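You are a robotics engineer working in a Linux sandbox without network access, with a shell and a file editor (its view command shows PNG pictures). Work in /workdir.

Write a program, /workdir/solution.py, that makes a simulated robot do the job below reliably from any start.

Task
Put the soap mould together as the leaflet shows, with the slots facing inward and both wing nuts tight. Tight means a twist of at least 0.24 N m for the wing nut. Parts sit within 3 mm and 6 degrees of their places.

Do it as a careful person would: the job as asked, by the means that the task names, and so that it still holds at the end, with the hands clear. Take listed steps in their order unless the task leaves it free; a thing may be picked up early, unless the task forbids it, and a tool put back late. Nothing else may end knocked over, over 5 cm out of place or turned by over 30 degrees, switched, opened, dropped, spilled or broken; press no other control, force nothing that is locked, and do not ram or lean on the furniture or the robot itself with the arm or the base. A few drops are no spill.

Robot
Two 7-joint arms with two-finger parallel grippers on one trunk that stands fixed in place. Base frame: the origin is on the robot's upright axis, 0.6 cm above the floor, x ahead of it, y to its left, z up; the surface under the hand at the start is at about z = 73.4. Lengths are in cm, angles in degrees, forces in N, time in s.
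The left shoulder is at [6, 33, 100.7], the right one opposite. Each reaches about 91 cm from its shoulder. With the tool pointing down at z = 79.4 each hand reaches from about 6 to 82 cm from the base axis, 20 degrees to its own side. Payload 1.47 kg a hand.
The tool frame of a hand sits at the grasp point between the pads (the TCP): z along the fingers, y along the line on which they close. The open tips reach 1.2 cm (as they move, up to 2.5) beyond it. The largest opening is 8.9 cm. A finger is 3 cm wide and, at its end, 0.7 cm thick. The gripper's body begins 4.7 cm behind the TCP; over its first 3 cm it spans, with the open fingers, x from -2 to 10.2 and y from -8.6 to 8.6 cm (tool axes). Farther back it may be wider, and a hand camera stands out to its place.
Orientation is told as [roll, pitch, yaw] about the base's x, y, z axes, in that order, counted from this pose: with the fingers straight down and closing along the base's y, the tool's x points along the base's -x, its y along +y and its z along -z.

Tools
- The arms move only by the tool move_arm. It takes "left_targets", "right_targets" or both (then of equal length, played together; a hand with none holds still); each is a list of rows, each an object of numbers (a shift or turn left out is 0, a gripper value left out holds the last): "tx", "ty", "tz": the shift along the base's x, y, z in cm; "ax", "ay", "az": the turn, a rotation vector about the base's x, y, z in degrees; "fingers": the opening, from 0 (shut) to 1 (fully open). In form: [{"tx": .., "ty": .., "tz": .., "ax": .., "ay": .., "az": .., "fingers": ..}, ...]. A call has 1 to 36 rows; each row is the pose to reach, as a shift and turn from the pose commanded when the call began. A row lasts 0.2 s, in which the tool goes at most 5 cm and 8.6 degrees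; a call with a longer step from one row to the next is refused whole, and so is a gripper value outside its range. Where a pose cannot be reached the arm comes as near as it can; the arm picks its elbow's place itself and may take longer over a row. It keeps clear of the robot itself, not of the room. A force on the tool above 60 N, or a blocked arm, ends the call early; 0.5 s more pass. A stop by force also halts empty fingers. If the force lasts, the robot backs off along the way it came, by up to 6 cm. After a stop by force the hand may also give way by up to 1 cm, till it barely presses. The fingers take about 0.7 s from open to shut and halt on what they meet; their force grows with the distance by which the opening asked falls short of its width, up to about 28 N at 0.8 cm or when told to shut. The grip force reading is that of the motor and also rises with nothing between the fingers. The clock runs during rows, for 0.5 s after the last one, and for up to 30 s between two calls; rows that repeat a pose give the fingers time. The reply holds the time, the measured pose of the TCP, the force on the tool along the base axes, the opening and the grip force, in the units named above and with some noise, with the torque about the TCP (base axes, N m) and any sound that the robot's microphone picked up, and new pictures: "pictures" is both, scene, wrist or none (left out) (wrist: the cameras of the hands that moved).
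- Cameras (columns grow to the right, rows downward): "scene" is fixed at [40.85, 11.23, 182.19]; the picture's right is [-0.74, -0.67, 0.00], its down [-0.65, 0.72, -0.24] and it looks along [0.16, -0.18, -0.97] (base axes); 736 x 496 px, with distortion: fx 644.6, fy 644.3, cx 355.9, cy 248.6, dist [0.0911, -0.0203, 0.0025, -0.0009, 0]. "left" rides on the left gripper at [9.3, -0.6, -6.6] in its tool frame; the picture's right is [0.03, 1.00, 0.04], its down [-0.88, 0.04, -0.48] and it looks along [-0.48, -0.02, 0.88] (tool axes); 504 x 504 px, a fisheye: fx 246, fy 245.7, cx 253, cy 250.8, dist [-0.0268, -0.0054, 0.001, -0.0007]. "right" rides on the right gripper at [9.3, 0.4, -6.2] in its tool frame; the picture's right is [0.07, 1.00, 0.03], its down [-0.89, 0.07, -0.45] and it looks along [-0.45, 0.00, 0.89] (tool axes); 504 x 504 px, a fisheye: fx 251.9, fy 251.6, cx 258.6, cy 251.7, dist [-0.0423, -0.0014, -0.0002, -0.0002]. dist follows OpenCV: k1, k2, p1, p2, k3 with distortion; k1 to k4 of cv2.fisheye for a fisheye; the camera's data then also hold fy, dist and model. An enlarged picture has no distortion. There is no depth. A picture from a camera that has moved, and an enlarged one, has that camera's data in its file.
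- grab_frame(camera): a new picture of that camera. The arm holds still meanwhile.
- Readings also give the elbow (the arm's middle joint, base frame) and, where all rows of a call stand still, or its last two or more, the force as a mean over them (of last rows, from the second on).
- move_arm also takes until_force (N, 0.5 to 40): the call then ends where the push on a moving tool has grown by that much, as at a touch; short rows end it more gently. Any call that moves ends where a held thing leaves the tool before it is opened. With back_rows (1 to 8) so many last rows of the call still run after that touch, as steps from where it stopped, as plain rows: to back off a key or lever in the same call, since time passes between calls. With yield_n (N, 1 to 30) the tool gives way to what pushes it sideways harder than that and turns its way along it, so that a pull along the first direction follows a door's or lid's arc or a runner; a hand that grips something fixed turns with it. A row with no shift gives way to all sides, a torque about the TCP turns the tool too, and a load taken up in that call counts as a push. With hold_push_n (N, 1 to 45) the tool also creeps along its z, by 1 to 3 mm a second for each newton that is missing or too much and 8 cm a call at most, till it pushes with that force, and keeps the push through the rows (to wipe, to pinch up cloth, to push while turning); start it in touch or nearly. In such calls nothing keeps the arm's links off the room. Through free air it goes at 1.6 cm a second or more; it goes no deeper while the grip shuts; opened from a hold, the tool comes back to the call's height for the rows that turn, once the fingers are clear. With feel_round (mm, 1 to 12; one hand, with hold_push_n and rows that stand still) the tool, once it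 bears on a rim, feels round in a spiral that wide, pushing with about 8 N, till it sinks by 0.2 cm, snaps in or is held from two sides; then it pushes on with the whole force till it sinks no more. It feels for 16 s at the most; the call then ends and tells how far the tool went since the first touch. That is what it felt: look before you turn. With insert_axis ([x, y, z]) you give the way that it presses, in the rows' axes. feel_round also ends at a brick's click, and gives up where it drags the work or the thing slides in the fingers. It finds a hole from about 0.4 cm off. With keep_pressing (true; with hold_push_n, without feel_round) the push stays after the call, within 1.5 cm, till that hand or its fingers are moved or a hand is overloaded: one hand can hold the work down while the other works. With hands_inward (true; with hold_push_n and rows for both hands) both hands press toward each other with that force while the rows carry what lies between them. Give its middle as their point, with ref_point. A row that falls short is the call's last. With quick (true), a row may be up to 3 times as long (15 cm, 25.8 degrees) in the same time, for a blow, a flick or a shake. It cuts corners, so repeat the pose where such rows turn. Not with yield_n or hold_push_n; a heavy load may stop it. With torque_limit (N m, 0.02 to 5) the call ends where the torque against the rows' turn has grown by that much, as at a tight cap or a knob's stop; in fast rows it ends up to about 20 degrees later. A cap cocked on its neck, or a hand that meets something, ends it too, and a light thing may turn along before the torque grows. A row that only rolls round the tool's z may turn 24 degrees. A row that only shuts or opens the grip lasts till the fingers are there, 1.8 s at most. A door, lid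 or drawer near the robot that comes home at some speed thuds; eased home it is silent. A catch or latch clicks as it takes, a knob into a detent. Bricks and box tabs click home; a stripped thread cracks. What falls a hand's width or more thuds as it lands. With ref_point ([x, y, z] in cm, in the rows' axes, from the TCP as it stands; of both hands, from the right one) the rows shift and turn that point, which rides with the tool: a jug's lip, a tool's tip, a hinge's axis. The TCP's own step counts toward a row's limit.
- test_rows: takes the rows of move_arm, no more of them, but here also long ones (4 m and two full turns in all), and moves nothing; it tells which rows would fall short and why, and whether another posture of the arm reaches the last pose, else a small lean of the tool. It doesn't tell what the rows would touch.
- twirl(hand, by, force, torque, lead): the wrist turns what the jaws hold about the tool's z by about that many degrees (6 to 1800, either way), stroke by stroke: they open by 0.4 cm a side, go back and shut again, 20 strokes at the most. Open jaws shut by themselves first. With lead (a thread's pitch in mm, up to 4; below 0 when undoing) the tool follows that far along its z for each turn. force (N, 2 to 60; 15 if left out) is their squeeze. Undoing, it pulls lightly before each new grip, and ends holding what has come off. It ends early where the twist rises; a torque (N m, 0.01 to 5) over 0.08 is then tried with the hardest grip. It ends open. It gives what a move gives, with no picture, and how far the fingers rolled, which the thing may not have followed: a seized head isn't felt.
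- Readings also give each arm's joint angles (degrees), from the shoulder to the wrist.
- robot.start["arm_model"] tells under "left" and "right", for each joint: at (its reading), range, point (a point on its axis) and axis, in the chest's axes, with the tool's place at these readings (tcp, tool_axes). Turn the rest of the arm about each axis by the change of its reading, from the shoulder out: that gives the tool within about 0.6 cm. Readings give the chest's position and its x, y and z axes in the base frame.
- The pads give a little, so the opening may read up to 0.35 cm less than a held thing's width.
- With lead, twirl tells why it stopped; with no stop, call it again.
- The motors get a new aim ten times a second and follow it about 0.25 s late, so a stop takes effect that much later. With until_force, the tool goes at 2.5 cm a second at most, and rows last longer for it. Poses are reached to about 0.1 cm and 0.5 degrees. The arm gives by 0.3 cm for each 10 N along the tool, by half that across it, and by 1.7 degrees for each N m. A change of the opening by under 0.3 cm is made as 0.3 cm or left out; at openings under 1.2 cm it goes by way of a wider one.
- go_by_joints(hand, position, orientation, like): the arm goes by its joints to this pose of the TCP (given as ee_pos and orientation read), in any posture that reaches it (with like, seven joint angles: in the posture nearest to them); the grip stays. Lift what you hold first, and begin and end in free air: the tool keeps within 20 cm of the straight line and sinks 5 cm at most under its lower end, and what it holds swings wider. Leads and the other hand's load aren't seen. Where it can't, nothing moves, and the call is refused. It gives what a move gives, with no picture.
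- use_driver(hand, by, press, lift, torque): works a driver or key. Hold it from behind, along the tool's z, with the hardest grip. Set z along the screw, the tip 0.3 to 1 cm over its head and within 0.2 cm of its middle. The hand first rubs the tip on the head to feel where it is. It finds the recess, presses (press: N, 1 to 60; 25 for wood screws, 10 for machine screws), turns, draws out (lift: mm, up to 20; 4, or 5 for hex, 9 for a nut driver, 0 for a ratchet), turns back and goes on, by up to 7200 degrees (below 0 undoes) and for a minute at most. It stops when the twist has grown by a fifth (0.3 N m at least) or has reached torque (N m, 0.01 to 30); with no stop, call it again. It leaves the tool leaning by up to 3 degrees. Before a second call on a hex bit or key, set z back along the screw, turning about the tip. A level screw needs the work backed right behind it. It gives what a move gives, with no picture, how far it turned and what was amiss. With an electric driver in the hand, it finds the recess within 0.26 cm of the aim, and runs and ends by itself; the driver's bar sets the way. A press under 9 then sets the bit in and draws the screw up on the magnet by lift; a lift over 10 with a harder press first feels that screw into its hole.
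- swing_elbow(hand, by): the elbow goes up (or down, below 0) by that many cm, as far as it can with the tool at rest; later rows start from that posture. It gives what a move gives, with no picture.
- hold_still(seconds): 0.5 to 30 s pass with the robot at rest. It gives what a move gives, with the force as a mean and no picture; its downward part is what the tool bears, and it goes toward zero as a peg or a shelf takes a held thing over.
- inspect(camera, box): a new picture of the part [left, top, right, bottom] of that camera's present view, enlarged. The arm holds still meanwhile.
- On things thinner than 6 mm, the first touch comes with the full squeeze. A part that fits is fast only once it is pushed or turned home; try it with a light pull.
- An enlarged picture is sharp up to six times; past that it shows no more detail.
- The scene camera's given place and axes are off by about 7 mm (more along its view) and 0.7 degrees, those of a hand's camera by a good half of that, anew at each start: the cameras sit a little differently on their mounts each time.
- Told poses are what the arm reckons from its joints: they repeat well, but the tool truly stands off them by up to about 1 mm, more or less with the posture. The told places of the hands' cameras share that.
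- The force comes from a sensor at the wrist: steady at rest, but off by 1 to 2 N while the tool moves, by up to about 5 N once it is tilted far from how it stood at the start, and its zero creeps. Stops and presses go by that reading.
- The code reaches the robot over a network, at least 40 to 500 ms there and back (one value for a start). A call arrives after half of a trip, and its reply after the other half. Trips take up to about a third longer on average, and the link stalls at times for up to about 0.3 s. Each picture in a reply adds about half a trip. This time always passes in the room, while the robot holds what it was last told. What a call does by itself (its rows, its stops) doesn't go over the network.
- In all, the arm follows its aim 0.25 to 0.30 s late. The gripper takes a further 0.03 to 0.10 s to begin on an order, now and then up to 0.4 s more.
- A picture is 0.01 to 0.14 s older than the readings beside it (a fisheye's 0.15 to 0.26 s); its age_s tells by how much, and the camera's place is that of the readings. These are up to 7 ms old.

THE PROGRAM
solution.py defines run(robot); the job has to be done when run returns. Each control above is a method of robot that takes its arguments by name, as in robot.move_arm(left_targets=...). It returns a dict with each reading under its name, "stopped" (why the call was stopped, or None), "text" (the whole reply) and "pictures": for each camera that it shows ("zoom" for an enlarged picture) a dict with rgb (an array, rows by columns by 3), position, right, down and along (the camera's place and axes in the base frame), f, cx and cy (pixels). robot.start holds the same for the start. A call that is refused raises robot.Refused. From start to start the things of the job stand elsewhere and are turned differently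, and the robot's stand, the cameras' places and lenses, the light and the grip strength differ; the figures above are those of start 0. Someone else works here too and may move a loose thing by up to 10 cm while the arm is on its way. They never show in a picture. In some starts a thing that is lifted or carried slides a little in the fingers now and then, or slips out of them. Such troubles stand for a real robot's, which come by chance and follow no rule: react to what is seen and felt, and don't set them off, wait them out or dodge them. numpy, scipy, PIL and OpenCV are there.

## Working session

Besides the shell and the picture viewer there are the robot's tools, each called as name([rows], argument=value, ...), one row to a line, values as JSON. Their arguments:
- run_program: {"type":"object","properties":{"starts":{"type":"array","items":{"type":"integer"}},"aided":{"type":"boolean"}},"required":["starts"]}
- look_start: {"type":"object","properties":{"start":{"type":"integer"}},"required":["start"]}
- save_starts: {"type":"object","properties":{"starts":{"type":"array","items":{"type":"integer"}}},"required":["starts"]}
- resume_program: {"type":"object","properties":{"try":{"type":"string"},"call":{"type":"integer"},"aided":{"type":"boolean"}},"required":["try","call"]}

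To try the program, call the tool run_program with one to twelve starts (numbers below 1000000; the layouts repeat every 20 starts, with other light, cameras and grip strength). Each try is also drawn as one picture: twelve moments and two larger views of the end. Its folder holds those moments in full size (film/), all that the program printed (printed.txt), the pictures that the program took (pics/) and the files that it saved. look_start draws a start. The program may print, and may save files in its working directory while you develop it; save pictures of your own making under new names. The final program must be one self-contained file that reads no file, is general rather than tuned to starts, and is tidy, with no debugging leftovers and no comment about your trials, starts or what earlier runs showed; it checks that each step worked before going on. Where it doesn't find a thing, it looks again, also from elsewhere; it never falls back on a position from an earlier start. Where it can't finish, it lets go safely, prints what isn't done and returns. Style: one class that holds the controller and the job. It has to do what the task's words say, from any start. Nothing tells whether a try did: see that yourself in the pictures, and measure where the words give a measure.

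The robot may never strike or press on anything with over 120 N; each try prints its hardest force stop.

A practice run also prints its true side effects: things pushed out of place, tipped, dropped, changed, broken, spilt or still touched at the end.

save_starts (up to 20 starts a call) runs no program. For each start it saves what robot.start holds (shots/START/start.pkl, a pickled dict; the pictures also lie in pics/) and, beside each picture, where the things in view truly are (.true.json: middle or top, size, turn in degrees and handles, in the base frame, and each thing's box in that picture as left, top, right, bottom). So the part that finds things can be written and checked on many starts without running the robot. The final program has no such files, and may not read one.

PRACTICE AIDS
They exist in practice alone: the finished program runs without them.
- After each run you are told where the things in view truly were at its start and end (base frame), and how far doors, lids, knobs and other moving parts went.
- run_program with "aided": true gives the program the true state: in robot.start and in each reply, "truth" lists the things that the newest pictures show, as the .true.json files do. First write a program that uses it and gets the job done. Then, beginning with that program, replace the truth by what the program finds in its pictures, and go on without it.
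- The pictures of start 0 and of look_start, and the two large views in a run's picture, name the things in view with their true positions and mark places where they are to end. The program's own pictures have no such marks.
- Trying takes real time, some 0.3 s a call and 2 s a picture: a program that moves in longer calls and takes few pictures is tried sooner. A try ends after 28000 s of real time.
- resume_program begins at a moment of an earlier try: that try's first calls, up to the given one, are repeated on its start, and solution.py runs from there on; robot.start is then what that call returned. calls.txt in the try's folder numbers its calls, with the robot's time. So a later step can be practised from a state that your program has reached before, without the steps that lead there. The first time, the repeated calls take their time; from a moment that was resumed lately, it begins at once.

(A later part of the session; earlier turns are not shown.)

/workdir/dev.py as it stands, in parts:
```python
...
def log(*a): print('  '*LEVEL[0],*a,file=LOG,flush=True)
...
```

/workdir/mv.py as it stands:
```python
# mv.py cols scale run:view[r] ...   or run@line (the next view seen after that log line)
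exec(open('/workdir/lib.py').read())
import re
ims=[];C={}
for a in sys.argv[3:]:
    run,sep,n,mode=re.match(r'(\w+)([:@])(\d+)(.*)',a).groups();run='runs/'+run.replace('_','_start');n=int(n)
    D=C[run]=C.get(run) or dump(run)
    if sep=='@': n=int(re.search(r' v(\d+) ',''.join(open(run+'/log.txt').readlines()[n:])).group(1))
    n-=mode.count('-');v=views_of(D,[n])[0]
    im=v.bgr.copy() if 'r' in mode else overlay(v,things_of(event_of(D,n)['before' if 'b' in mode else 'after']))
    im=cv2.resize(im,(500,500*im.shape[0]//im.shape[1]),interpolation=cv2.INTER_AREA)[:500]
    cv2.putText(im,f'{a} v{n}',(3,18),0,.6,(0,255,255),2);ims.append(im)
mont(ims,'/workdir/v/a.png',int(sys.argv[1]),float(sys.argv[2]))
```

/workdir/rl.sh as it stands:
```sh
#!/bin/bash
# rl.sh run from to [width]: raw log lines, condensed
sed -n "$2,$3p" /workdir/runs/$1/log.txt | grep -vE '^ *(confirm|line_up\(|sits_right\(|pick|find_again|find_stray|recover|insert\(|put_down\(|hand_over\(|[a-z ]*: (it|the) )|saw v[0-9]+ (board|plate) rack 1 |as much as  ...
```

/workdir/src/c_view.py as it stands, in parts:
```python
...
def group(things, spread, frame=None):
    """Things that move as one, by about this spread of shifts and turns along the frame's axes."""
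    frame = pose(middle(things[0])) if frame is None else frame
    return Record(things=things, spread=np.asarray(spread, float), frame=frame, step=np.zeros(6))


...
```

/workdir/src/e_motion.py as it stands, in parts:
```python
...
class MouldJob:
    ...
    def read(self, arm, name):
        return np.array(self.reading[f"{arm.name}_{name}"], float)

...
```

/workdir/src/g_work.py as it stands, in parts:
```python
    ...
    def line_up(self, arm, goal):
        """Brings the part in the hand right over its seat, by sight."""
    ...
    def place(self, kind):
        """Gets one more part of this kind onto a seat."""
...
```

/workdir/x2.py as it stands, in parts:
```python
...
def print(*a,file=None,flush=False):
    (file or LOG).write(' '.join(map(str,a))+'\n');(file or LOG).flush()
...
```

View /workdir/v/a.png

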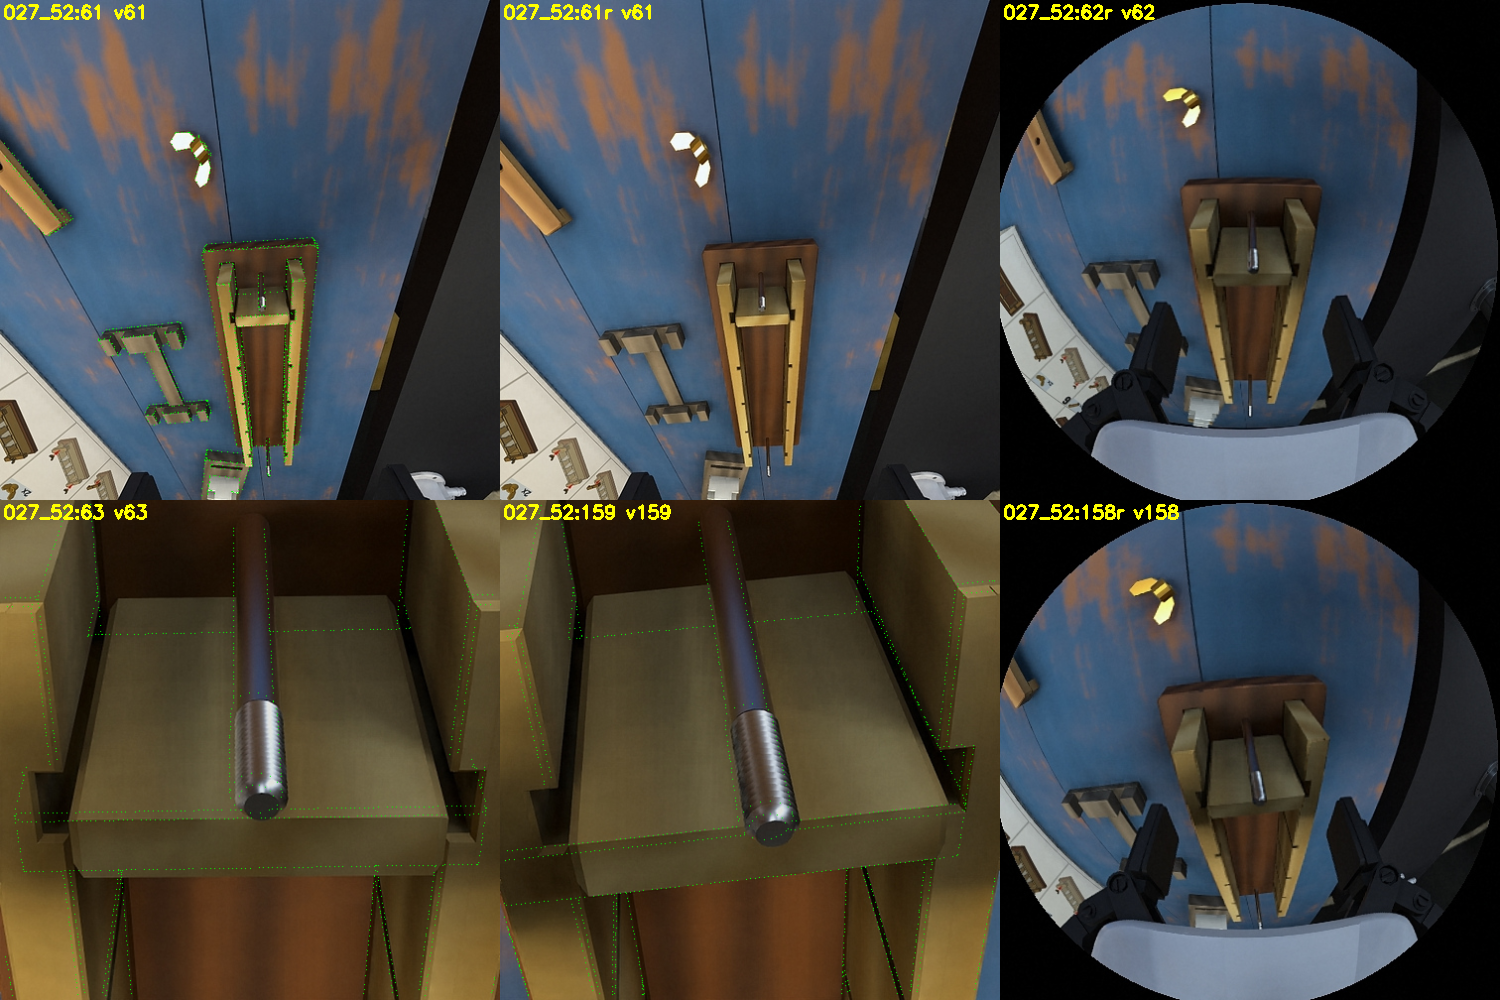

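```bash
cd /workdir && cat src/b_shapes.py
```

```text
# ---------------------------------------------------------------- shapes

EDGE_STEP = 0.06
BASE_TOP, GROOVE_FLOOR, GROOVE_Y, STUD_X, STUD_TOP = 2.2, 1.4, 3.35, 13.95, 9.8
BOARD_HEIGHT, END_X, DIVIDER_X = 5.9, 11.95, 5.8
BOARD_TOP = GROOVE_FLOOR + BOARD_HEIGHT
YOKE_FEET, YOKE_HEIGHT = 1.2, 2.4
WING = [(0.55, 0.25), (1.28, 0.51), (1.87, 1.39), (1.77, 2.16), (1.1, 2.15), (0.55, 1.03)]


def both(half):
    return -half, half


def block(xs, ys, zs, top=0.0, corner=0.0):
    """Corner points of a box, with chamfers round its top and down its corners."""
    points = []
    for (z, inset), (x, sx), (y, sy) in product([(zs[0], 0), (zs[1] - top, 0), (zs[1], top)],
                                                [(min(xs), 1), (max(xs), -1)], [(min(ys), 1), (max(ys), -1)]):
        points += [(x + sx * (inset + corner), y + sy * inset, z), (x + sx * inset, y + sy * (inset + corner), z)]
    return points


def lathe(profile, x=0.0, phase=0.0):
    """Corner points of an upright body of revolution, from (radius, height) pairs."""
    return [(x + r * np.cos(a), r * np.sin(a), z) for r, z in profile for a in (np.arange(16) + phase) * np.pi / 8]


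def pieces_of(kind):
    """Convex pieces of a thing at its nominal size; the origin is the middle of its foot."""
    sides = (-1, 1)
    if kind == "base":
        rim = dict(zs=(0.5, BASE_TOP), top=0.1, corner=0.3)
        stud = [(0.3, STUD_TOP - 1.8), (0.3, STUD_TOP - 0.1), (0.2, STUD_TOP)]
        return ([block(both(16.5), both(5.75), (0, GROOVE_FLOOR), corner=0.3),
                 block(both(16.2), both(2.7), (0.5, BASE_TOP), top=0.1)]
                + [block(both(16.5), (4.0 * s, 5.75 * s), **rim) for s in sides]
                + [block((15.25 * s, 16.5 * s), both(5.75), **rim) for s in sides]
                + [lathe(stud, STUD_X * s) for s in sides]
                + [lathe([(0.26, 1), (0.26, STUD_TOP - 1.8)], STUD_X * s) for s in sides])
    if kind == "board":
        cuts = [0.2, DIVIDER_X - 0.2, DIVIDER_X + 0.2, END_X - 0.55, END_X + 0.55, 15.2]
        return ([block(both(15.2), (-0.6, 0.2), (0, BOARD_HEIGHT), top=0.09)]
                + [block(s * np.array(cuts[k:k + 2]), (-0.1, 0.6), (0, BOARD_HEIGHT), top=0.09)
                   for s in sides for k in (0, 2, 4)])
    if kind == "end board":
        return [block(both(0.5), both(3.1), (0, 5.0), top=0.08)]
    if kind == "divider":
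        return [block(both(0.15), both(3.1), (0, 5.0)), block(both(0.15), both(1.7), (1, 6.8))]
    if kind == "yoke":
        return ([block(both(1.1), both(5.1), (YOKE_FEET, YOKE_HEIGHT), top=0.1, corner=0.2)]
                + [block(both(1.05), (4.05 * s, 5.0 * s), (0, YOKE_FEET + 0.1)) for s in sides])
    if kind == "wing nut":
        return ([lathe([(0.75, 0), (0.79, 0.04), (0.79, 0.96), (0.75, 1.0)], phase=0.5)]
                + [[(s * x, y, z) for x, z in WING for y in both(0.15)] for s in sides])
    if kind == "plate rack":
        rim = dict(zs=(0, 2.4), top=0.1, corner=0.2)
        return ([block(both(9), both(4), (0, 0.6))]
                + [block(both(10), (3.17 * s, 4.5 * s), **rim) for s in sides]
                + [block((8.55 * s, 10 * s), both(4.5), **rim) for s in sides]
                + [block(s * np.array(xs), both(4), (0, 2.4)) for s in sides for xs in ((0.2, 3.8), (4.2, 7.45))])
    if kind == "board rack":
        return ([block(both(7), both(1.2), (0, 0.8))]
                + [block((5.75 * s, 8.25 * s), both(5), (0, 0.8)) for s in sides]
                + [block((5.75 * s, 8.25 * s), ys, (0, 2.4), top=0.08)
                   for s in sides for ys in ((-5, -3.48), both(2.12), (3.48, 5))])
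    if kind == "finger":
        knuckle = [(0.3, -3.7), (1.25, -2.8), (4.2, -6.0), (4.2, -8.0), (0.3, -8.0)]
        return [block(both(1.58), (0, 0.72), (-3.7, 0.06), top=0.05), block(both(1.58), (0.3, 1.25), (-4.5, -1.55)),
                [(x, y, z) for x in both(1.7) for y, z in knuckle]]
    if kind == "palm":
        return [block(both(2.4), both(4.9), (-8, -4.7)) + block(both(3.8), both(5.2), (-17, -8))]
    if kind == "cuff":
        camera = [(8.1, -5.7), (10.5, -7.0), (11.8, -9.5), (4.7, -18), (3.5, -16)]
        return [[(x, y, z) for x, z in camera for y in both(2.8)], block((-6.3, -3), both(2), (-17, -8.3)),
                block(both(4.8), both(4.8), (-31, -16), corner=2.8)]
    if kind == "forearm":
        return [block(both(5.5), both(5.5), (-6, 41), corner=3.2)]
    raise KeyError(kind)


def depth(shape, points):
    """How far points lie inside a shape (above 0) or, at least, outside it (below 0)."""
    return -np.min([(points @ planes[:, :3].T + planes[:, 3]).max(1) for planes in shape.planes], axis=0)


def edge_rows(hull, step):
    """Rows of point, tangent and the two face normals along the edges of a convex hull."""
    edges = {}
    for face, corners in enumerate(hull.simplices):
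        for k, other in enumerate(hull.neighbors[face]):
            normals = hull.equations[[face, other], :3]
            if normals[0] @ normals[1] < 0.9999:
                edges[tuple(sorted(np.delete(corners, k)))] = normals.ravel()
    for ends, normals in edges.items():
        a, b = hull.points[list(ends)]
        count = max(1, int(norm(b - a) / step))
        along = (np.arange(count)[:, None] + 0.5) / count
        yield np.hstack([a + along * (b - a), np.tile(np.r_[unit(b - a), normals], (count, 1))])


def ring_rows(radius, height, facing):
    """The same rows for the rim of an upright hole."""
    angles = np.arange(0, 2 * np.pi, EDGE_STEP / radius)
    cos, sin, one = np.cos(angles), np.sin(angles), np.ones_like(angles)
    return np.c_[radius * cos, radius * sin, height * one, -sin, cos, 0 * one,
                 0 * one, 0 * one, facing * one, -cos, -sin, 0 * one]


def make_shape(pieces):
    """A union of convex pieces; its skin is a set of points along all their edges."""
    hulls = [ConvexHull(piece) for piece in pieces]
    corners = np.vstack([hull.points[hull.vertices] for hull in hulls])
    low, high = corners.min(0), corners.max(0)
    skin = np.vstack([corners] + [rows[:, :3] for hull in hulls for rows in edge_rows(hull, 0.35)])
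    return Record(hulls=hulls, planes=[np.unique(hull.equations.round(7), axis=0) for hull in hulls], skin=skin,
                  corners=corners, low=low, high=high, box=np.array(list(product(*zip(low, high)))),
                  middle=(low + high) / 2, radius=norm(high - low) / 2)


@lru_cache(None)
def shape_of(kind):
    return make_shape(pieces_of(kind))


@lru_cache(None)
def edges_of(kind):
    """Closely spaced points on the edges that a thing can show: not those inside it or on its flat seams.

    Within the outline a blunt edge never shows, and a chamfer's upper edge only from the chamfer's side (aspect).
    """
    shape = shape_of(kind)
    rows = np.vstack([rows for hull in shape.hulls for rows in edge_rows(hull, EDGE_STEP)])
    across = np.cross(rows[:, 3:6], rows[:, 6:9])
    filled = sum(depth(shape, rows[:, :3] + 0.01 * (np.cos(a) * rows[:, 6:9] + np.sin(a) * across)) > -1e-4
                 for a in (np.arange(36) + 0.25) * np.pi / 18)
    holes = {"yoke": [(0.47, YOKE_HEIGHT, 1)], "wing nut": [(0.33, 0, -1), (0.33, 1.0, 1)]}.get(kind, [])
    rows = np.vstack([rows[(filled != 18) & (filled < 35)]] + [ring_rows(*hole) for hole in holes])
    normals = rows[:, 6:].reshape(-1, 2, 3)
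    bluntness, aspects = normals.prod(1).sum(1), normals.sum(1)
    aspects[(bluntness > 0.6) & (aspects[:, 2] > 1.5), 2] = 0
    aspects[bluntness > 0.85] = 0
    return Record(points=rows[:, :3], tangents=rows[:, 3:6], normals=normals, aspects=aspects,
                  rank=np.arange(len(rows)) * 0.6180339887 % 1,
                  lines=np.unique(rows[:, 3:].round(3) + 0.0, axis=0, return_inverse=True)[1].ravel())


@lru_cache(None)
def filling_of(kind):
    """Points spread through the inside of a thing."""
    shape = shape_of(kind)
    points = np.random.default_rng(0).uniform(shape.low, shape.high, (4000, 3))
    return points[depth(shape, points) > 0.08][:150]


# ---------------------------------------------------------------- things

def make_thing(kind, frame, scale=1.0, shape=None):
    """A thing. At rest it has the tilt and height of the pose rest or, on a carrier, the pose home in its axes."""
    return Record(kind=kind, shape=shape or shape_of(kind), frame=frame, scale=scale, rest=frame,
                  carrier=None, home=None, seat=None)


def moved(thing, frame):
    """A copy of the thing at another pose."""
    return Record(**{**vars(thing), "frame": frame})


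def outward(thing, points):
    """Points of a thing's model in the base frame."""
    return carry(thing.frame, np.asarray(points, float) * thing.scale)


def inward(thing, points):
    return (points - thing.frame[:3, 3]) @ thing.frame[:3, :3] / thing.scale


def middle(thing):
    return outward(thing, thing.shape.middle)


def corners(things):
    return np.vstack([outward(thing, thing.shape.corners) for thing in things])


def hides(thing, points, eye, margin=-0.012):
    """Whether the thing, grown by the margin, lies between each point and the eye."""
    shape, points = thing.shape, inward(thing, points)
    rays = inward(thing, eye) - points
    share = np.clip(((shape.middle - points) * rays).sum(1) / (rays * rays).sum(1), 0, 1)
    near = np.flatnonzero(norm(points + share[:, None] * rays - shape.middle) < shape.radius + margin + 0.1)
    hidden = np.zeros(len(points), bool)
    for planes in shape.planes:
        if not len(near):
            break
        rate = rays[near] @ planes[:, :3].T
        rate[np.abs(rate) < 1e-9] = 1e-9
        cross = (margin - points[near] @ planes[:, :3].T - planes[:, 3]) / rate
        hit = np.where(rate < 0, cross, 0).max(1) < np.where(rate > 0, cross, 1).min(1).clip(None, 1)
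        hidden[near[hit]] = True
        near = near[~hit]
    return hidden


def touches(one, other, margin):
    """Whether two things come nearer to each other than the margin."""
    for a, b in ((one, other), (other, one)):
        box = inward(b, outward(a, a.shape.box))
        if (box.min(0) > b.shape.high + margin).any() or (box.max(0) < b.shape.low - margin).any():
            return False
    return any(reaches(b, outward(a, a.shape.skin), margin) for a, b in ((one, other), (other, one)))


def reaches(thing, points, margin):
    """Whether the thing comes nearer to any of the points than the margin."""
    points = inward(thing, points)
    points = points[((points > thing.shape.low - margin) & (points < thing.shape.high + margin)).all(1)]
    return len(points) > 0 and depth(thing.shape, points).max() > -margin
```

```bash
cd /workdir && cat src/d_arm.py
```

```text
# ---------------------------------------------------------------- the arm

FULL_OPENING, PAD_HALF = 8.87, 1.5
UPPER_ARM, FOREARM, FOREARM_DIP, WRIST_OFFSET, HAND_LENGTH, LINK_RADIUS = 29.8, 35.1, 12.75, 7.6, 24.7, 6.0
STRETCH, ROLL_RANGE = 64.2, 166.0


def tip_of(opening):
    """How far the fingertips reach beyond the TCP."""
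    return np.sqrt(5.5 ** 2 - (opening / 2 - 0.9) ** 2) - 3.0


def gripper(tool, opening):
    """The two fingers, the palm and the cuff with the camera."""
    finger = pose((0, opening / 2, tip_of(opening)))
    return [make_thing("finger", tool @ finger), make_thing("finger", tool @ pose(rotation=turn(Z, 180)) @ finger),
            make_thing("palm", tool), make_thing("cuff", tool)]


def pointing(position, yaw, lean=np.zeros(3)):
    """A tool pose: fingers down, turned about the vertical, then leaned by a level rotation vector."""
    return pose(position, turn(lean) @ turn(Z, yaw) @ DOWN)


def yaw_and_lean(tool):
    lean = swing(-Z, tool[:3, 2])
    return heading(-turn(-lean) @ tool[:3, 0]), lean


def posture(shoulder, tool):
    """About how the arm stands, elbow up, for a tool pose."""
    fingers = tool[:3, 2]
    wrist = flange = tool[:3, 3] - HAND_LENGTH * fingers
    for _ in range(4):
        reach = wrist - shoulder
        stretch, side = norm(reach), unit(np.array([-reach[1], reach[0], 0]))
        bend = np.degrees(np.arccos(min(1, (FOREARM ** 2 + stretch ** 2 - UPPER_ARM ** 2) / (2 * FOREARM * stretch))))
        forearm = turn(side, bend + FOREARM_DIP) @ reach / stretch
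        offset = unit(forearm - (forearm @ fingers) * fingers)
        wrist = flange - WRIST_OFFSET * offset
    elbow = wrist - FOREARM * turn(side, -FOREARM_DIP) @ forearm
    return Record(stretch=norm(wrist - shoulder), links=np.linspace(wrist, elbow, 6), flex=angle(forearm, fingers),
                  roll=heading(offset @ tool[:3, :3]), outward=np.array([side[1], -side[0], 0]))


def limbs(shoulder, tool, opening):
    """The gripper and the forearm."""
    wrist, *_, elbow = posture(shoulder, tool).links
    return gripper(tool, opening) + [make_thing("forearm", pose(wrist, turn(swing(Z, elbow - wrist))))]


def in_reach(stand):
    return 22 < stand.stretch < STRETCH + 0.1 and 12 < stand.flex < 150 and abs(stand.roll) < ROLL_RANGE


def drawn_in(shoulder, tool):
    """The tool pose, brought toward the shoulder as far as it is out of reach."""
    for _ in range(4):
        stand = posture(shoulder, tool)
        if stand.stretch <= STRETCH:
            break
        tool = shifted(tool, -1.1 * (stand.stretch - STRETCH) * stand.outward)
    return tool


def line(start, end, step=4.0, swivel=7.0):
    """Poses along the straight way to a pose, without the first."""
    distance, degrees = gap(start, end)
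    count = int(max(distance / step, degrees / swivel)) + 1
    return [between(start, end, k / count) for k in range(1, count + 1)]


def arc(start, end, laps, bow):
    """Poses along a way that bows out by a vector and turns the short way round, or by so many laps more."""
    (yaw, lean), (last_yaw, last_lean) = yaw_and_lean(start), yaw_and_lean(end)
    sweep, shift = wrapped(last_yaw - yaw) + 360 * laps, end[:3, 3] - start[:3, 3]
    count = int(max((norm(shift) + 4 * norm(bow)) / 4.0, np.hypot(sweep, norm(last_lean - lean)) / 6.5)) + 1
    shares = np.cumsum(np.r_[0.3, 0.7, np.ones(count - 1), 0.7, 0.3]) / (count + 1)
    return [pointing(start[:3, 3] + s * shift + 4 * s * (1 - s) * bow, yaw + s * sweep, lean + s * (last_lean - lean))
            for s in shares]


def rows_for(start, tools):
    """The rows of move_arm for as many of these poses as fit into one call."""
    steps = np.array([np.r_[tool[:3, 3] - start[:3, 3], rotvec(tool[:3, :3] @ start[:3, :3].T)] for tool in tools[:36]])
    jumps = np.flatnonzero(norm(np.diff(steps[:, 3:], axis=0)) > 30)
    return [dict(zip(("tx", "ty", "tz", "ax", "ay", "az"), step))
            for step in steps[:jumps[0] + 1 if len(jumps) else None].tolist()]


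# ---------------------------------------------------------------- grasps and seats

# Ways to hold each part, the best first: the axis that the fingers close along, the width there,
# how far below the point held the pads reach, how far the hand may lean, and the points to hold.
HOLDS = {
    "board": [(Y, 1.2, 1.2, 60, [(x, 0, z) for z in (4.7, 1.2) for x in (0, -2.5, 2.5, -4.5, 4.5)]),
              (Z, BOARD_HEIGHT, 0.5, 20, [(x, 0, BOARD_HEIGHT / 2) for x in (-2.9, 2.9, -8.5, 8.5)])],
    "end board": [(X, 1.0, 0.7, 60, [(0, y, z) for z in (4.35, 0.65, 2.5) for y in (0, -2.15, 2.15)]),
                  (Y, 6.2, 0.6, 60, [(0, 0, z) for z in (2.5, 4.0, 1.0)]),
                  (Z, 5.0, 0.6, 30, [(0, y, 2.5) for y in (0, -2, 2)])],
    "divider": [(X, 0.3, 0.7, 60, [(0, 0, 6.0), (0, 0, 0.8)] + [(0, y, z) for z in (0.8, 2.5, 4.2) for y in both(2.3)]),
                (Y, 6.2, 0.6, 0, [(0, 0, z) for z in (2.5, 1.2, 3.8)]),
                (Z, 6.8, 0.6, 0, [(0, 0, 3.4)])],
    "yoke": [(X, 2.2, 0.5, 60, [(0, y, 1.9) for y in (0, -1, 1)] + [(0, y, 0.7) for y in both(4.5)]),
             (Z, YOKE_HEIGHT, 0.7, 40, [(0, y, YOKE_HEIGHT / 2) for y in both(4.5)])],
    "wing nut": [(X, 3.74, 1.1, 60, [(0, 0, 1.7)]), (Y, 1.55, 0.3, 20, [(0, 0, 0.5)]), (Z, 2.15, 0.6, 10, [(0, 0, 1.08)])],
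}
# Each part's seats in the base's axes, in the leaflet's order, and the height over them at which it enters.
SEATS = {
    "board": [pose((0, s * GROOVE_Y, GROOVE_FLOOR), turn(Z, 90 + 90 * s)) for s in (-1, 1)],
    "end board": [pose((x, 0, BASE_TOP)) for x in both(END_X)],
    "divider": [pose((x, 0, BASE_TOP)) for x in (0, *both(DIVIDER_X))],
    "yoke": [pose((x, 0, BOARD_TOP - YOKE_FEET)) for x in both(STUD_X)],
    "wing nut": [pose((x, 0, BOARD_TOP - YOKE_FEET + YOKE_HEIGHT)) for x in both(STUD_X)],
}
# The slots of each rack, in its axes, with the parts that stand in them at first.
RACKS = {
    "board rack": [("board", (0, y, 0.8)) for y in both(2.8)],
    "plate rack": [("end board" if abs(x) == 8 else "divider", (x, 0, 0.6)) for x in (-8, 8, -4, 0, 4)],
}
PLATES, ON_STUDS = ("end board", "divider"), ("yoke", "wing nut")
ENTRY = {"board": 0.8, "end board": 5.1, "divider": 5.1, "yoke": 2.4, "wing nut": 1.3}
DEEP_ENOUGH = {"board": 0.3, "end board": 0.8, "divider": 0.8, "yoke": 0.5, "wing nut": 0.85}
SPINS = {"board": (0,), "end board": (0, 180), "divider": (0, 180), "yoke": (0, 180), "wing nut": range(0, 360, 30)}
STANDING_TILTS = {"wing nut": (0, -10, 10, -20, 20), "divider": ()}

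# The ways in which a loose part can rest on the table, with the turn after which it looks the same.
RESTS = {
    "board": [(np.eye(3), 180), (turn(X, 90), 180), (turn(X, -90), 180)],
    "end board": [(np.eye(3), 180), (turn(Y, 90), 180), (turn(X, 90), 180)],
    "divider": [(np.eye(3), 180), (turn(Y, 90), 360)],
    "yoke": [(np.eye(3), 180), (turn(Y, 90), 360), (turn(Y, 180), 180)],
    "wing nut": [(turn(X, 90), 360), (turn(X, 118), 360), (np.eye(3), 180), (turn(X, 180), 180)],
}


def likeliest_way_up(seen, before):
    """Boards look the same upside down: the step, if any, to the likelier of a sighted one's two poses."""
    likelihood = 2 * seen.frame[2, 2] + seen.frame[:3, 0] @ before.frame[:3, 0]
    flipped = seen.kind in ("board", "end board") and likelihood < 0
    return pose(seen.shape.high[2] * seen.scale * Z, turn(Y, 180)) if flipped else pose()


def tilts_of(kind):
    """Rotations, evenly spread, for all the ways in which a part can be propped up that look different."""
    if kind == "board":
        return [turn(Y, pitch) @ turn(X, roll) for pitch in range(0, 26, 5) for roll in range(-90, 90, 18)]
    spiral = np.arange(80) + 0.5
    xs = spiral / len(spiral)
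    ups = np.c_[xs, np.sqrt(1 - xs ** 2) * np.cos(2.4 * spiral), np.sqrt(1 - xs ** 2) * np.sin(2.4 * spiral)]
    return [turn(swing(up, Z)) for up in np.r_[np.eye(3), ups] if kind != "end board" or up[2] >= 0]


def pad_axes(closing, lean):
    """The most upright direction in the pads' plane, and the axes of a tool that leans so far from it."""
    up = unit(Z - closing[2] * closing)
    fingers = turn(closing, lean) @ -up
    return up, np.c_[np.cross(closing, fingers), closing, fingers]


def make_grasp(part, anchor, tip, axes, back, width, play, way, cost):
    """A grasp of a point of a part. The fingers come from the direction back, wider by the play, and end at tip."""
    tool = pose(tip - tip_of(width) * axes[:, 2], axes)
    return Record(tool=tool, grip=inverse(tool) @ part.frame, width=width, opening=min(FULL_OPENING, width + play),
                  axis=axes[:, 1] @ part.frame[:3, :3], point=inward(part, anchor), back=back @ axes, way=way,
                  cost=cost + (angle(axes[:, 2], -Z) / 35) ** 2)


def grasps(part, table):
    """The grasps that take a part, where it lies, in one of its proper ways."""
    for way, (axis, width, bite, most, points) in enumerate(HOLDS[part.kind]):
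        if abs(part.frame[2, :3] @ axis) > 0.8:
            continue
        for (rank, point), side, lean in product(enumerate(points), (1, -1), range(-most, most + 1, 10)):
            anchor, (up, axes) = outward(part, point), pad_axes(side * part.frame[:3, :3] @ axis, lean)
            if reaches(part, np.array([anchor + 2.6 * up]), 0):
                continue
            edge = axes[:, 0] if axes[:, 0] @ up >= 0 else -axes[:, 0]
            below = min(bite, max(anchor[2] - table - 0.22, 0.7 * (anchor[2] - table)))
            slope = max(np.tan(np.radians(abs(lean))), 1e-6)
            chord = min(below / slope, 2 * PAD_HALF * np.hypot(1, slope) - below * slope) - below * slope
            tip = anchor - below * up - chord / 2 * unit(edge - (edge @ up) * up) + PAD_HALF * edge
            cost = 0.6 * way + 0.15 * ((rank + 1) // 2)
            yield make_grasp(part, anchor, tip, axes, up, width * part.scale, 1.65, way, cost)


def rough_grasps(part, table):
    """Pinches of any bit of a part from any side, drawn at random; the part may turn between the pads."""
    points = outward(part, np.vstack([part.shape.skin, filling_of(part.kind)]))
    for _ in range(4000):
        axis = DRAW.choice(part.frame[:3, :3].T) * DRAW.choice(both(1)) * [1, 1, DRAW.choice((0, 0.5, 1))]
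        closing = unit(unit(axis) + DRAW.normal(0, DRAW.choice((0.01, 0.2, 0.6)), 3))
        up, axes = pad_axes(closing, DRAW.choice((0, 30, 80)) * DRAW.uniform(-1, 1))
        tip = DRAW.choice(points) + axes @ DRAW.uniform((-1.2, 0, 0), (1.2, 0, 1.5))
        tip += max(0, table + 0.2 + np.abs(axes[2, :2]) @ (PAD_HALF, 1) - tip[2]) * Z
        local = (points - tip) @ axes
        inside = np.minimum(PAD_HALF - np.abs(local[:, 0]), -local[:, 2])
        held, passed = local[inside > 0.25], local[inside > -0.25]
        if abs(closing[2]) < 0.8 and len(held) and max(0.25, np.ptp(passed[:, 1]) - 0.35) < np.ptp(held[:, 1]) < 7.8:
            anchor, play = tip + axes @ (held.min(0) + held.max(0)) / 2, DRAW.choice((0.9, 2.0))
            squareness = np.abs(closing @ part.frame[:3, :3]).max()
            cost = 0.2 * norm(anchor - middle(part)) + 5 * (1 - squareness) + 1 / play + 0.5 / inside.max()
            tip += closing * (closing @ (anchor - tip))
            yield make_grasp(part, anchor, tip, axes, DRAW.choice([up, -axes[:, 2]]), np.ptp(held[:, 1]), play, None, cost)


def backed(tool, grasp, distance):
    """The tool's pose so far back along the way by which it comes to a grasp."""
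    return tool @ pose(distance * grasp.back)


def go_together(one, other):
    """Whether two hands can have these grasps of a part at the same time."""
    hands = [gripper(inverse(grasp.grip), grasp.opening) for grasp in (one, other)]
    return not any(touches(a, b, 1.0 if a.kind == b.kind == "finger" else 2.5) for a, b in product(*hands))


def meetings(giving, taking, side, table):
    """Poses of a part in free air before the robot at which two hands, the giver from that side, have these grips."""
    first, second = inverse(giving), inverse(taking)
    across = carry(first, -HAND_LENGTH * Z) - carry(second, -HAND_LENGTH * Z)
    squared = pose(rotation=turn(swing(across, side * Y))) @ pose(-(first[:3, 3] + second[:3, 3]) / 2)
    return [pose((x, 0, table + 24), turn(X, bank) @ turn(Y, spin)) @ squared
            for x, bank, spin in product((42, 50), (0, -20, 20), range(0, 360, 15))]


def pinched(part, grasp, tool):
    """A part's pose in the tool's axes once the pads have squared and centred it."""
    grip = inverse(tool) @ part.frame
    point = carry(grip, grasp.point * part.scale)
    rotation = turn(swing(grip[:3, :3] @ grasp.axis, Y)) @ grip[:3, :3]
    return pose(point * [1, 0, 1] - rotation @ grasp.point * part.scale, rotation)


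def strain(stand):
    """A cost for postures near the ends of the arm's range."""
    return (max(0, stand.stretch - 56) / 8) ** 2 + (max(0, abs(stand.roll) - 130) / 30) ** 2 + (max(0, 35 - stand.flex) / 15) ** 2
```

```bash
cd /workdir && for a in "027_start41 1296 1304" "027_start42 336 344" "027_start46 517 525" "027_start51 351 359" "027_start46 412 420" "027_start49 352 360" "027_start57 226 234" ; do echo "== $a"; ./rl.sh $a 150 | grep -E "DROP|NOT SEEN" | head -2; done; python3 mv.py 4 0.8 027_41:537r 027_42:181r 027_46:293r 027_51:187r 027_46:231r 027_49:191r 027_57:146r 027_41:78r
```

```text
== 027_start41 1296 1304
DROP yoke 30 32
== 027_start42 336 344
DROP yoke 14 15
== 027_start46 517 525
DROP yoke 19 20
== 027_start51 351 359
DROP yoke 15 15
== 027_start46 412 420
DROP divider 23 27
== 027_start49 352 360
DROP divider 1 26
== 027_start57 226 234
DROP divider 2 36
```

View /workdir/v/a.png

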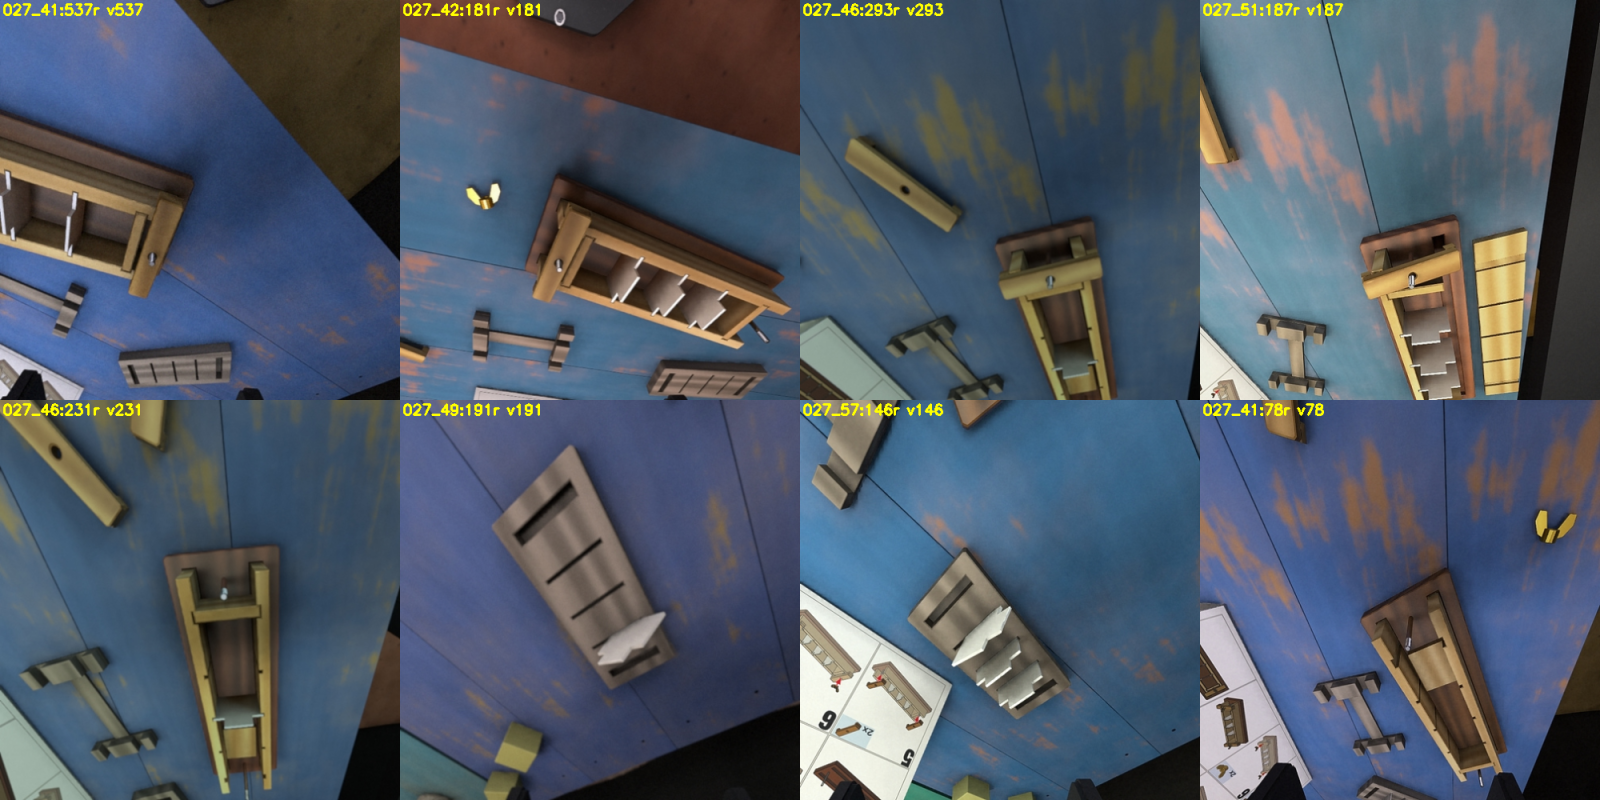

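```bash
cd /workdir && cat > nat.py <<'E'
import glob,re,collections
C=collections.Counter();N=0
for run in sorted(glob.glob('/workdir/runs/0*')):
    try: L=open(run+'/log.txt').read().split('\n')
    except: continue
    if any('DROP' in l for l in L) or sum('place(' in l and 't=' in l for l in L)<8: continue
    N+=1;kind='';ph=''
    for l in L:
        s=l.strip()
        if s.startswith('place('): kind=s[6:s.index(')')]
        m=re.match(r'(pick|hand_over|put_down|insert|line_up|set_aside|sits_right)(\(| ->)',s)
        if m: ph=m.group(0)
        if s.startswith('saw') and ph=='line_up(': ph='line_up after look'
        if s.startswith('MISHAP') and 'slipped' in s: C[kind,ph]+=1
print(N)
for k,v in sorted(C.items()): print(k,v)
E
python3 nat.py; cat replay.py; cat hard.py
```

```text
35
('board', 'line_up(') 1
('divider', 'line_up after look') 2
('divider', 'line_up(') 1
('end board', 'line_up(') 1
('wing nut', 'line_up(') 4
('wing nut', 'pick(') 1
('wing nut', 'put_down(') 3
('yoke', 'line_up(') 2
('yoke', 'pick(') 1
# offline helpers: a job from a run's state; find_stray on recorded views
exec(open('/workdir/lib.py').read())
def job_at(run,call=None):
    run=sorted(glob.glob(f'/workdir/runs/{run}'))[0]
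    calls=sorted(int(f.split('_')[-1][:-4]) for f in glob.glob(run+'/state_*.pkl'))
    call=max(c for c in calls if call is None or c<=call)
    j=MouldJob.__new__(MouldJob);j.__dict__.update(pickle.load(open(f'{run}/state_{call}.pkl','rb')))
    for t in j.things: t.shape=shape_of(t.kind)
    return j
def restore(j,snap,part=None):
    for t,(k,F,s,seat) in zip(j.things,snap):
        t.frame,t.seat=F.copy(),seat
    for t in j.things:
        if t.kind in RESTS:
            racks=[r for r in j.things if t.kind in dict(RACKS.get(r.kind,[])) and abs(t.frame[2,3]-j.table-.7)<.3 and norm(middle(t)-middle(r))<10]
            t.carrier=j.base if t.seat is not None else racks[0] if racks and t is not part else None
            if t.carrier: t.home=inverse(t.carrier.frame)@t.frame
def strays(run):
    D=dump('runs/'+run)
    for e in D['events']:
        if e['name']=='find_stray':
            if 'arg' not in e: e['views']=(e['views'][0]-6,e['views'][0])
            if e['views'][1]>e['views'][0]: yield D,e
def replay(run,D,e,kind=None):
    j=job_at(run);restore(j,e['before']);V=views_of(D,range(*e['views']))
    if 'arg' in e: part=j.things[e['arg']]
    else:
        c=np.mean([v.stance.told[:3,3]+v.stance.told[:3,2]*30 for v in V[1::2]],0)
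        part=min((t for t in j.things if t.kind in RESTS and t.carrier is None),key=lambda t:norm((middle(t)-c)[:2]))
    part.carrier=part.seat=None
    j.views_round=lambda *a:[V[k:k+2] for k in range(0,len(V),2)]
    adopt=j.adopt;S=[]
    def a(things,found,*r): S[:]=sorted(found,key=lambda f:-f.score);return adopt(things,found,*r)
    j.adopt=a;t0=time.time();ok=j.find_stray(part,e.get('spot',np.r_[middle(part)[:2],j.table]))
    T=[t for n in range(*e['views']) for t in D['views'][n].get('truth') or [] if t['name'][-4:]==part.kind[-4:] and (part.kind!='board' or 'slot' in t['name']) and(part.kind!='end board' or 'end' in t['name'])]
    t=min(T,key=lambda t:norm(t['centre']-middle(part))) if T else None
    print(run,e['views'],part.kind,ok,np.round([s.score for s in S[:4]],2),middle(part).round(1),euler(part.frame).round(),t and ((t['centre']-middle(part)).round(1),t['tilt']),f'{time.time()-t0:.0f}s',flush=True)
    return j,part,V,S
if __name__=='__main__':
    for run in sys.argv[1:]:
        for D,e in islice(strays(run),int(os.environ.get('N',9))): replay(run,D,e)
# states in which a part could not be taken
__name__='x';exec(open('/workdir/replay.py').read())
import re
def cases(prefixes=('023','024')):
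    for run in sorted(sum([glob.glob(f'/workdir/runs/{p}*') for p in prefixes],[])):
        L=open(run+'/log.txt').read().split('\n');seen=set()
        for n,l in enumerate(L):
            m=re.match(r'RuntimeError: no (.*) can be taken',l.strip())
            if m:
                c=next(int(re.search(r'call=(\d+)',x).group(1)) for x in L[n:] if x.strip().startswith('stand_down('))
                calls=sorted(int(f.split('_')[-1][:-4]) for f in glob.glob(run+'/state_*.pkl'))
                c=min(x for x in calls if x>=c);name=run.split('/')[-1];j=job_at(name,c)
                for p in j.parts(m.group(1)):
                    if p.seat is None and not p.carrier and tuple(middle(p).round()) not in seen:
                        seen.add(tuple(middle(p).round()));yield name,n,j,p
if 'LIST' in os.environ:
    for name,n,j,p in cases(sys.argv[1:]):
        t0=time.time();plan=j.plan_fetching(p);g=plan and plan.takes[0].grasp
        print(name,n,p.kind,(middle(p)-j.table*Z).round(1),euler(p.frame).round(),plan and (plan.takes[0].arm.name,f'w{g.width:.1f} o{g.opening:.1f} c{g.cost:.2f} lean {angle(g.tool[:3,2],-Z):.0f}',g.axis.round(1),g.point.round(1)),f'{time.time()-t0:.0f}s',flush=True)
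```

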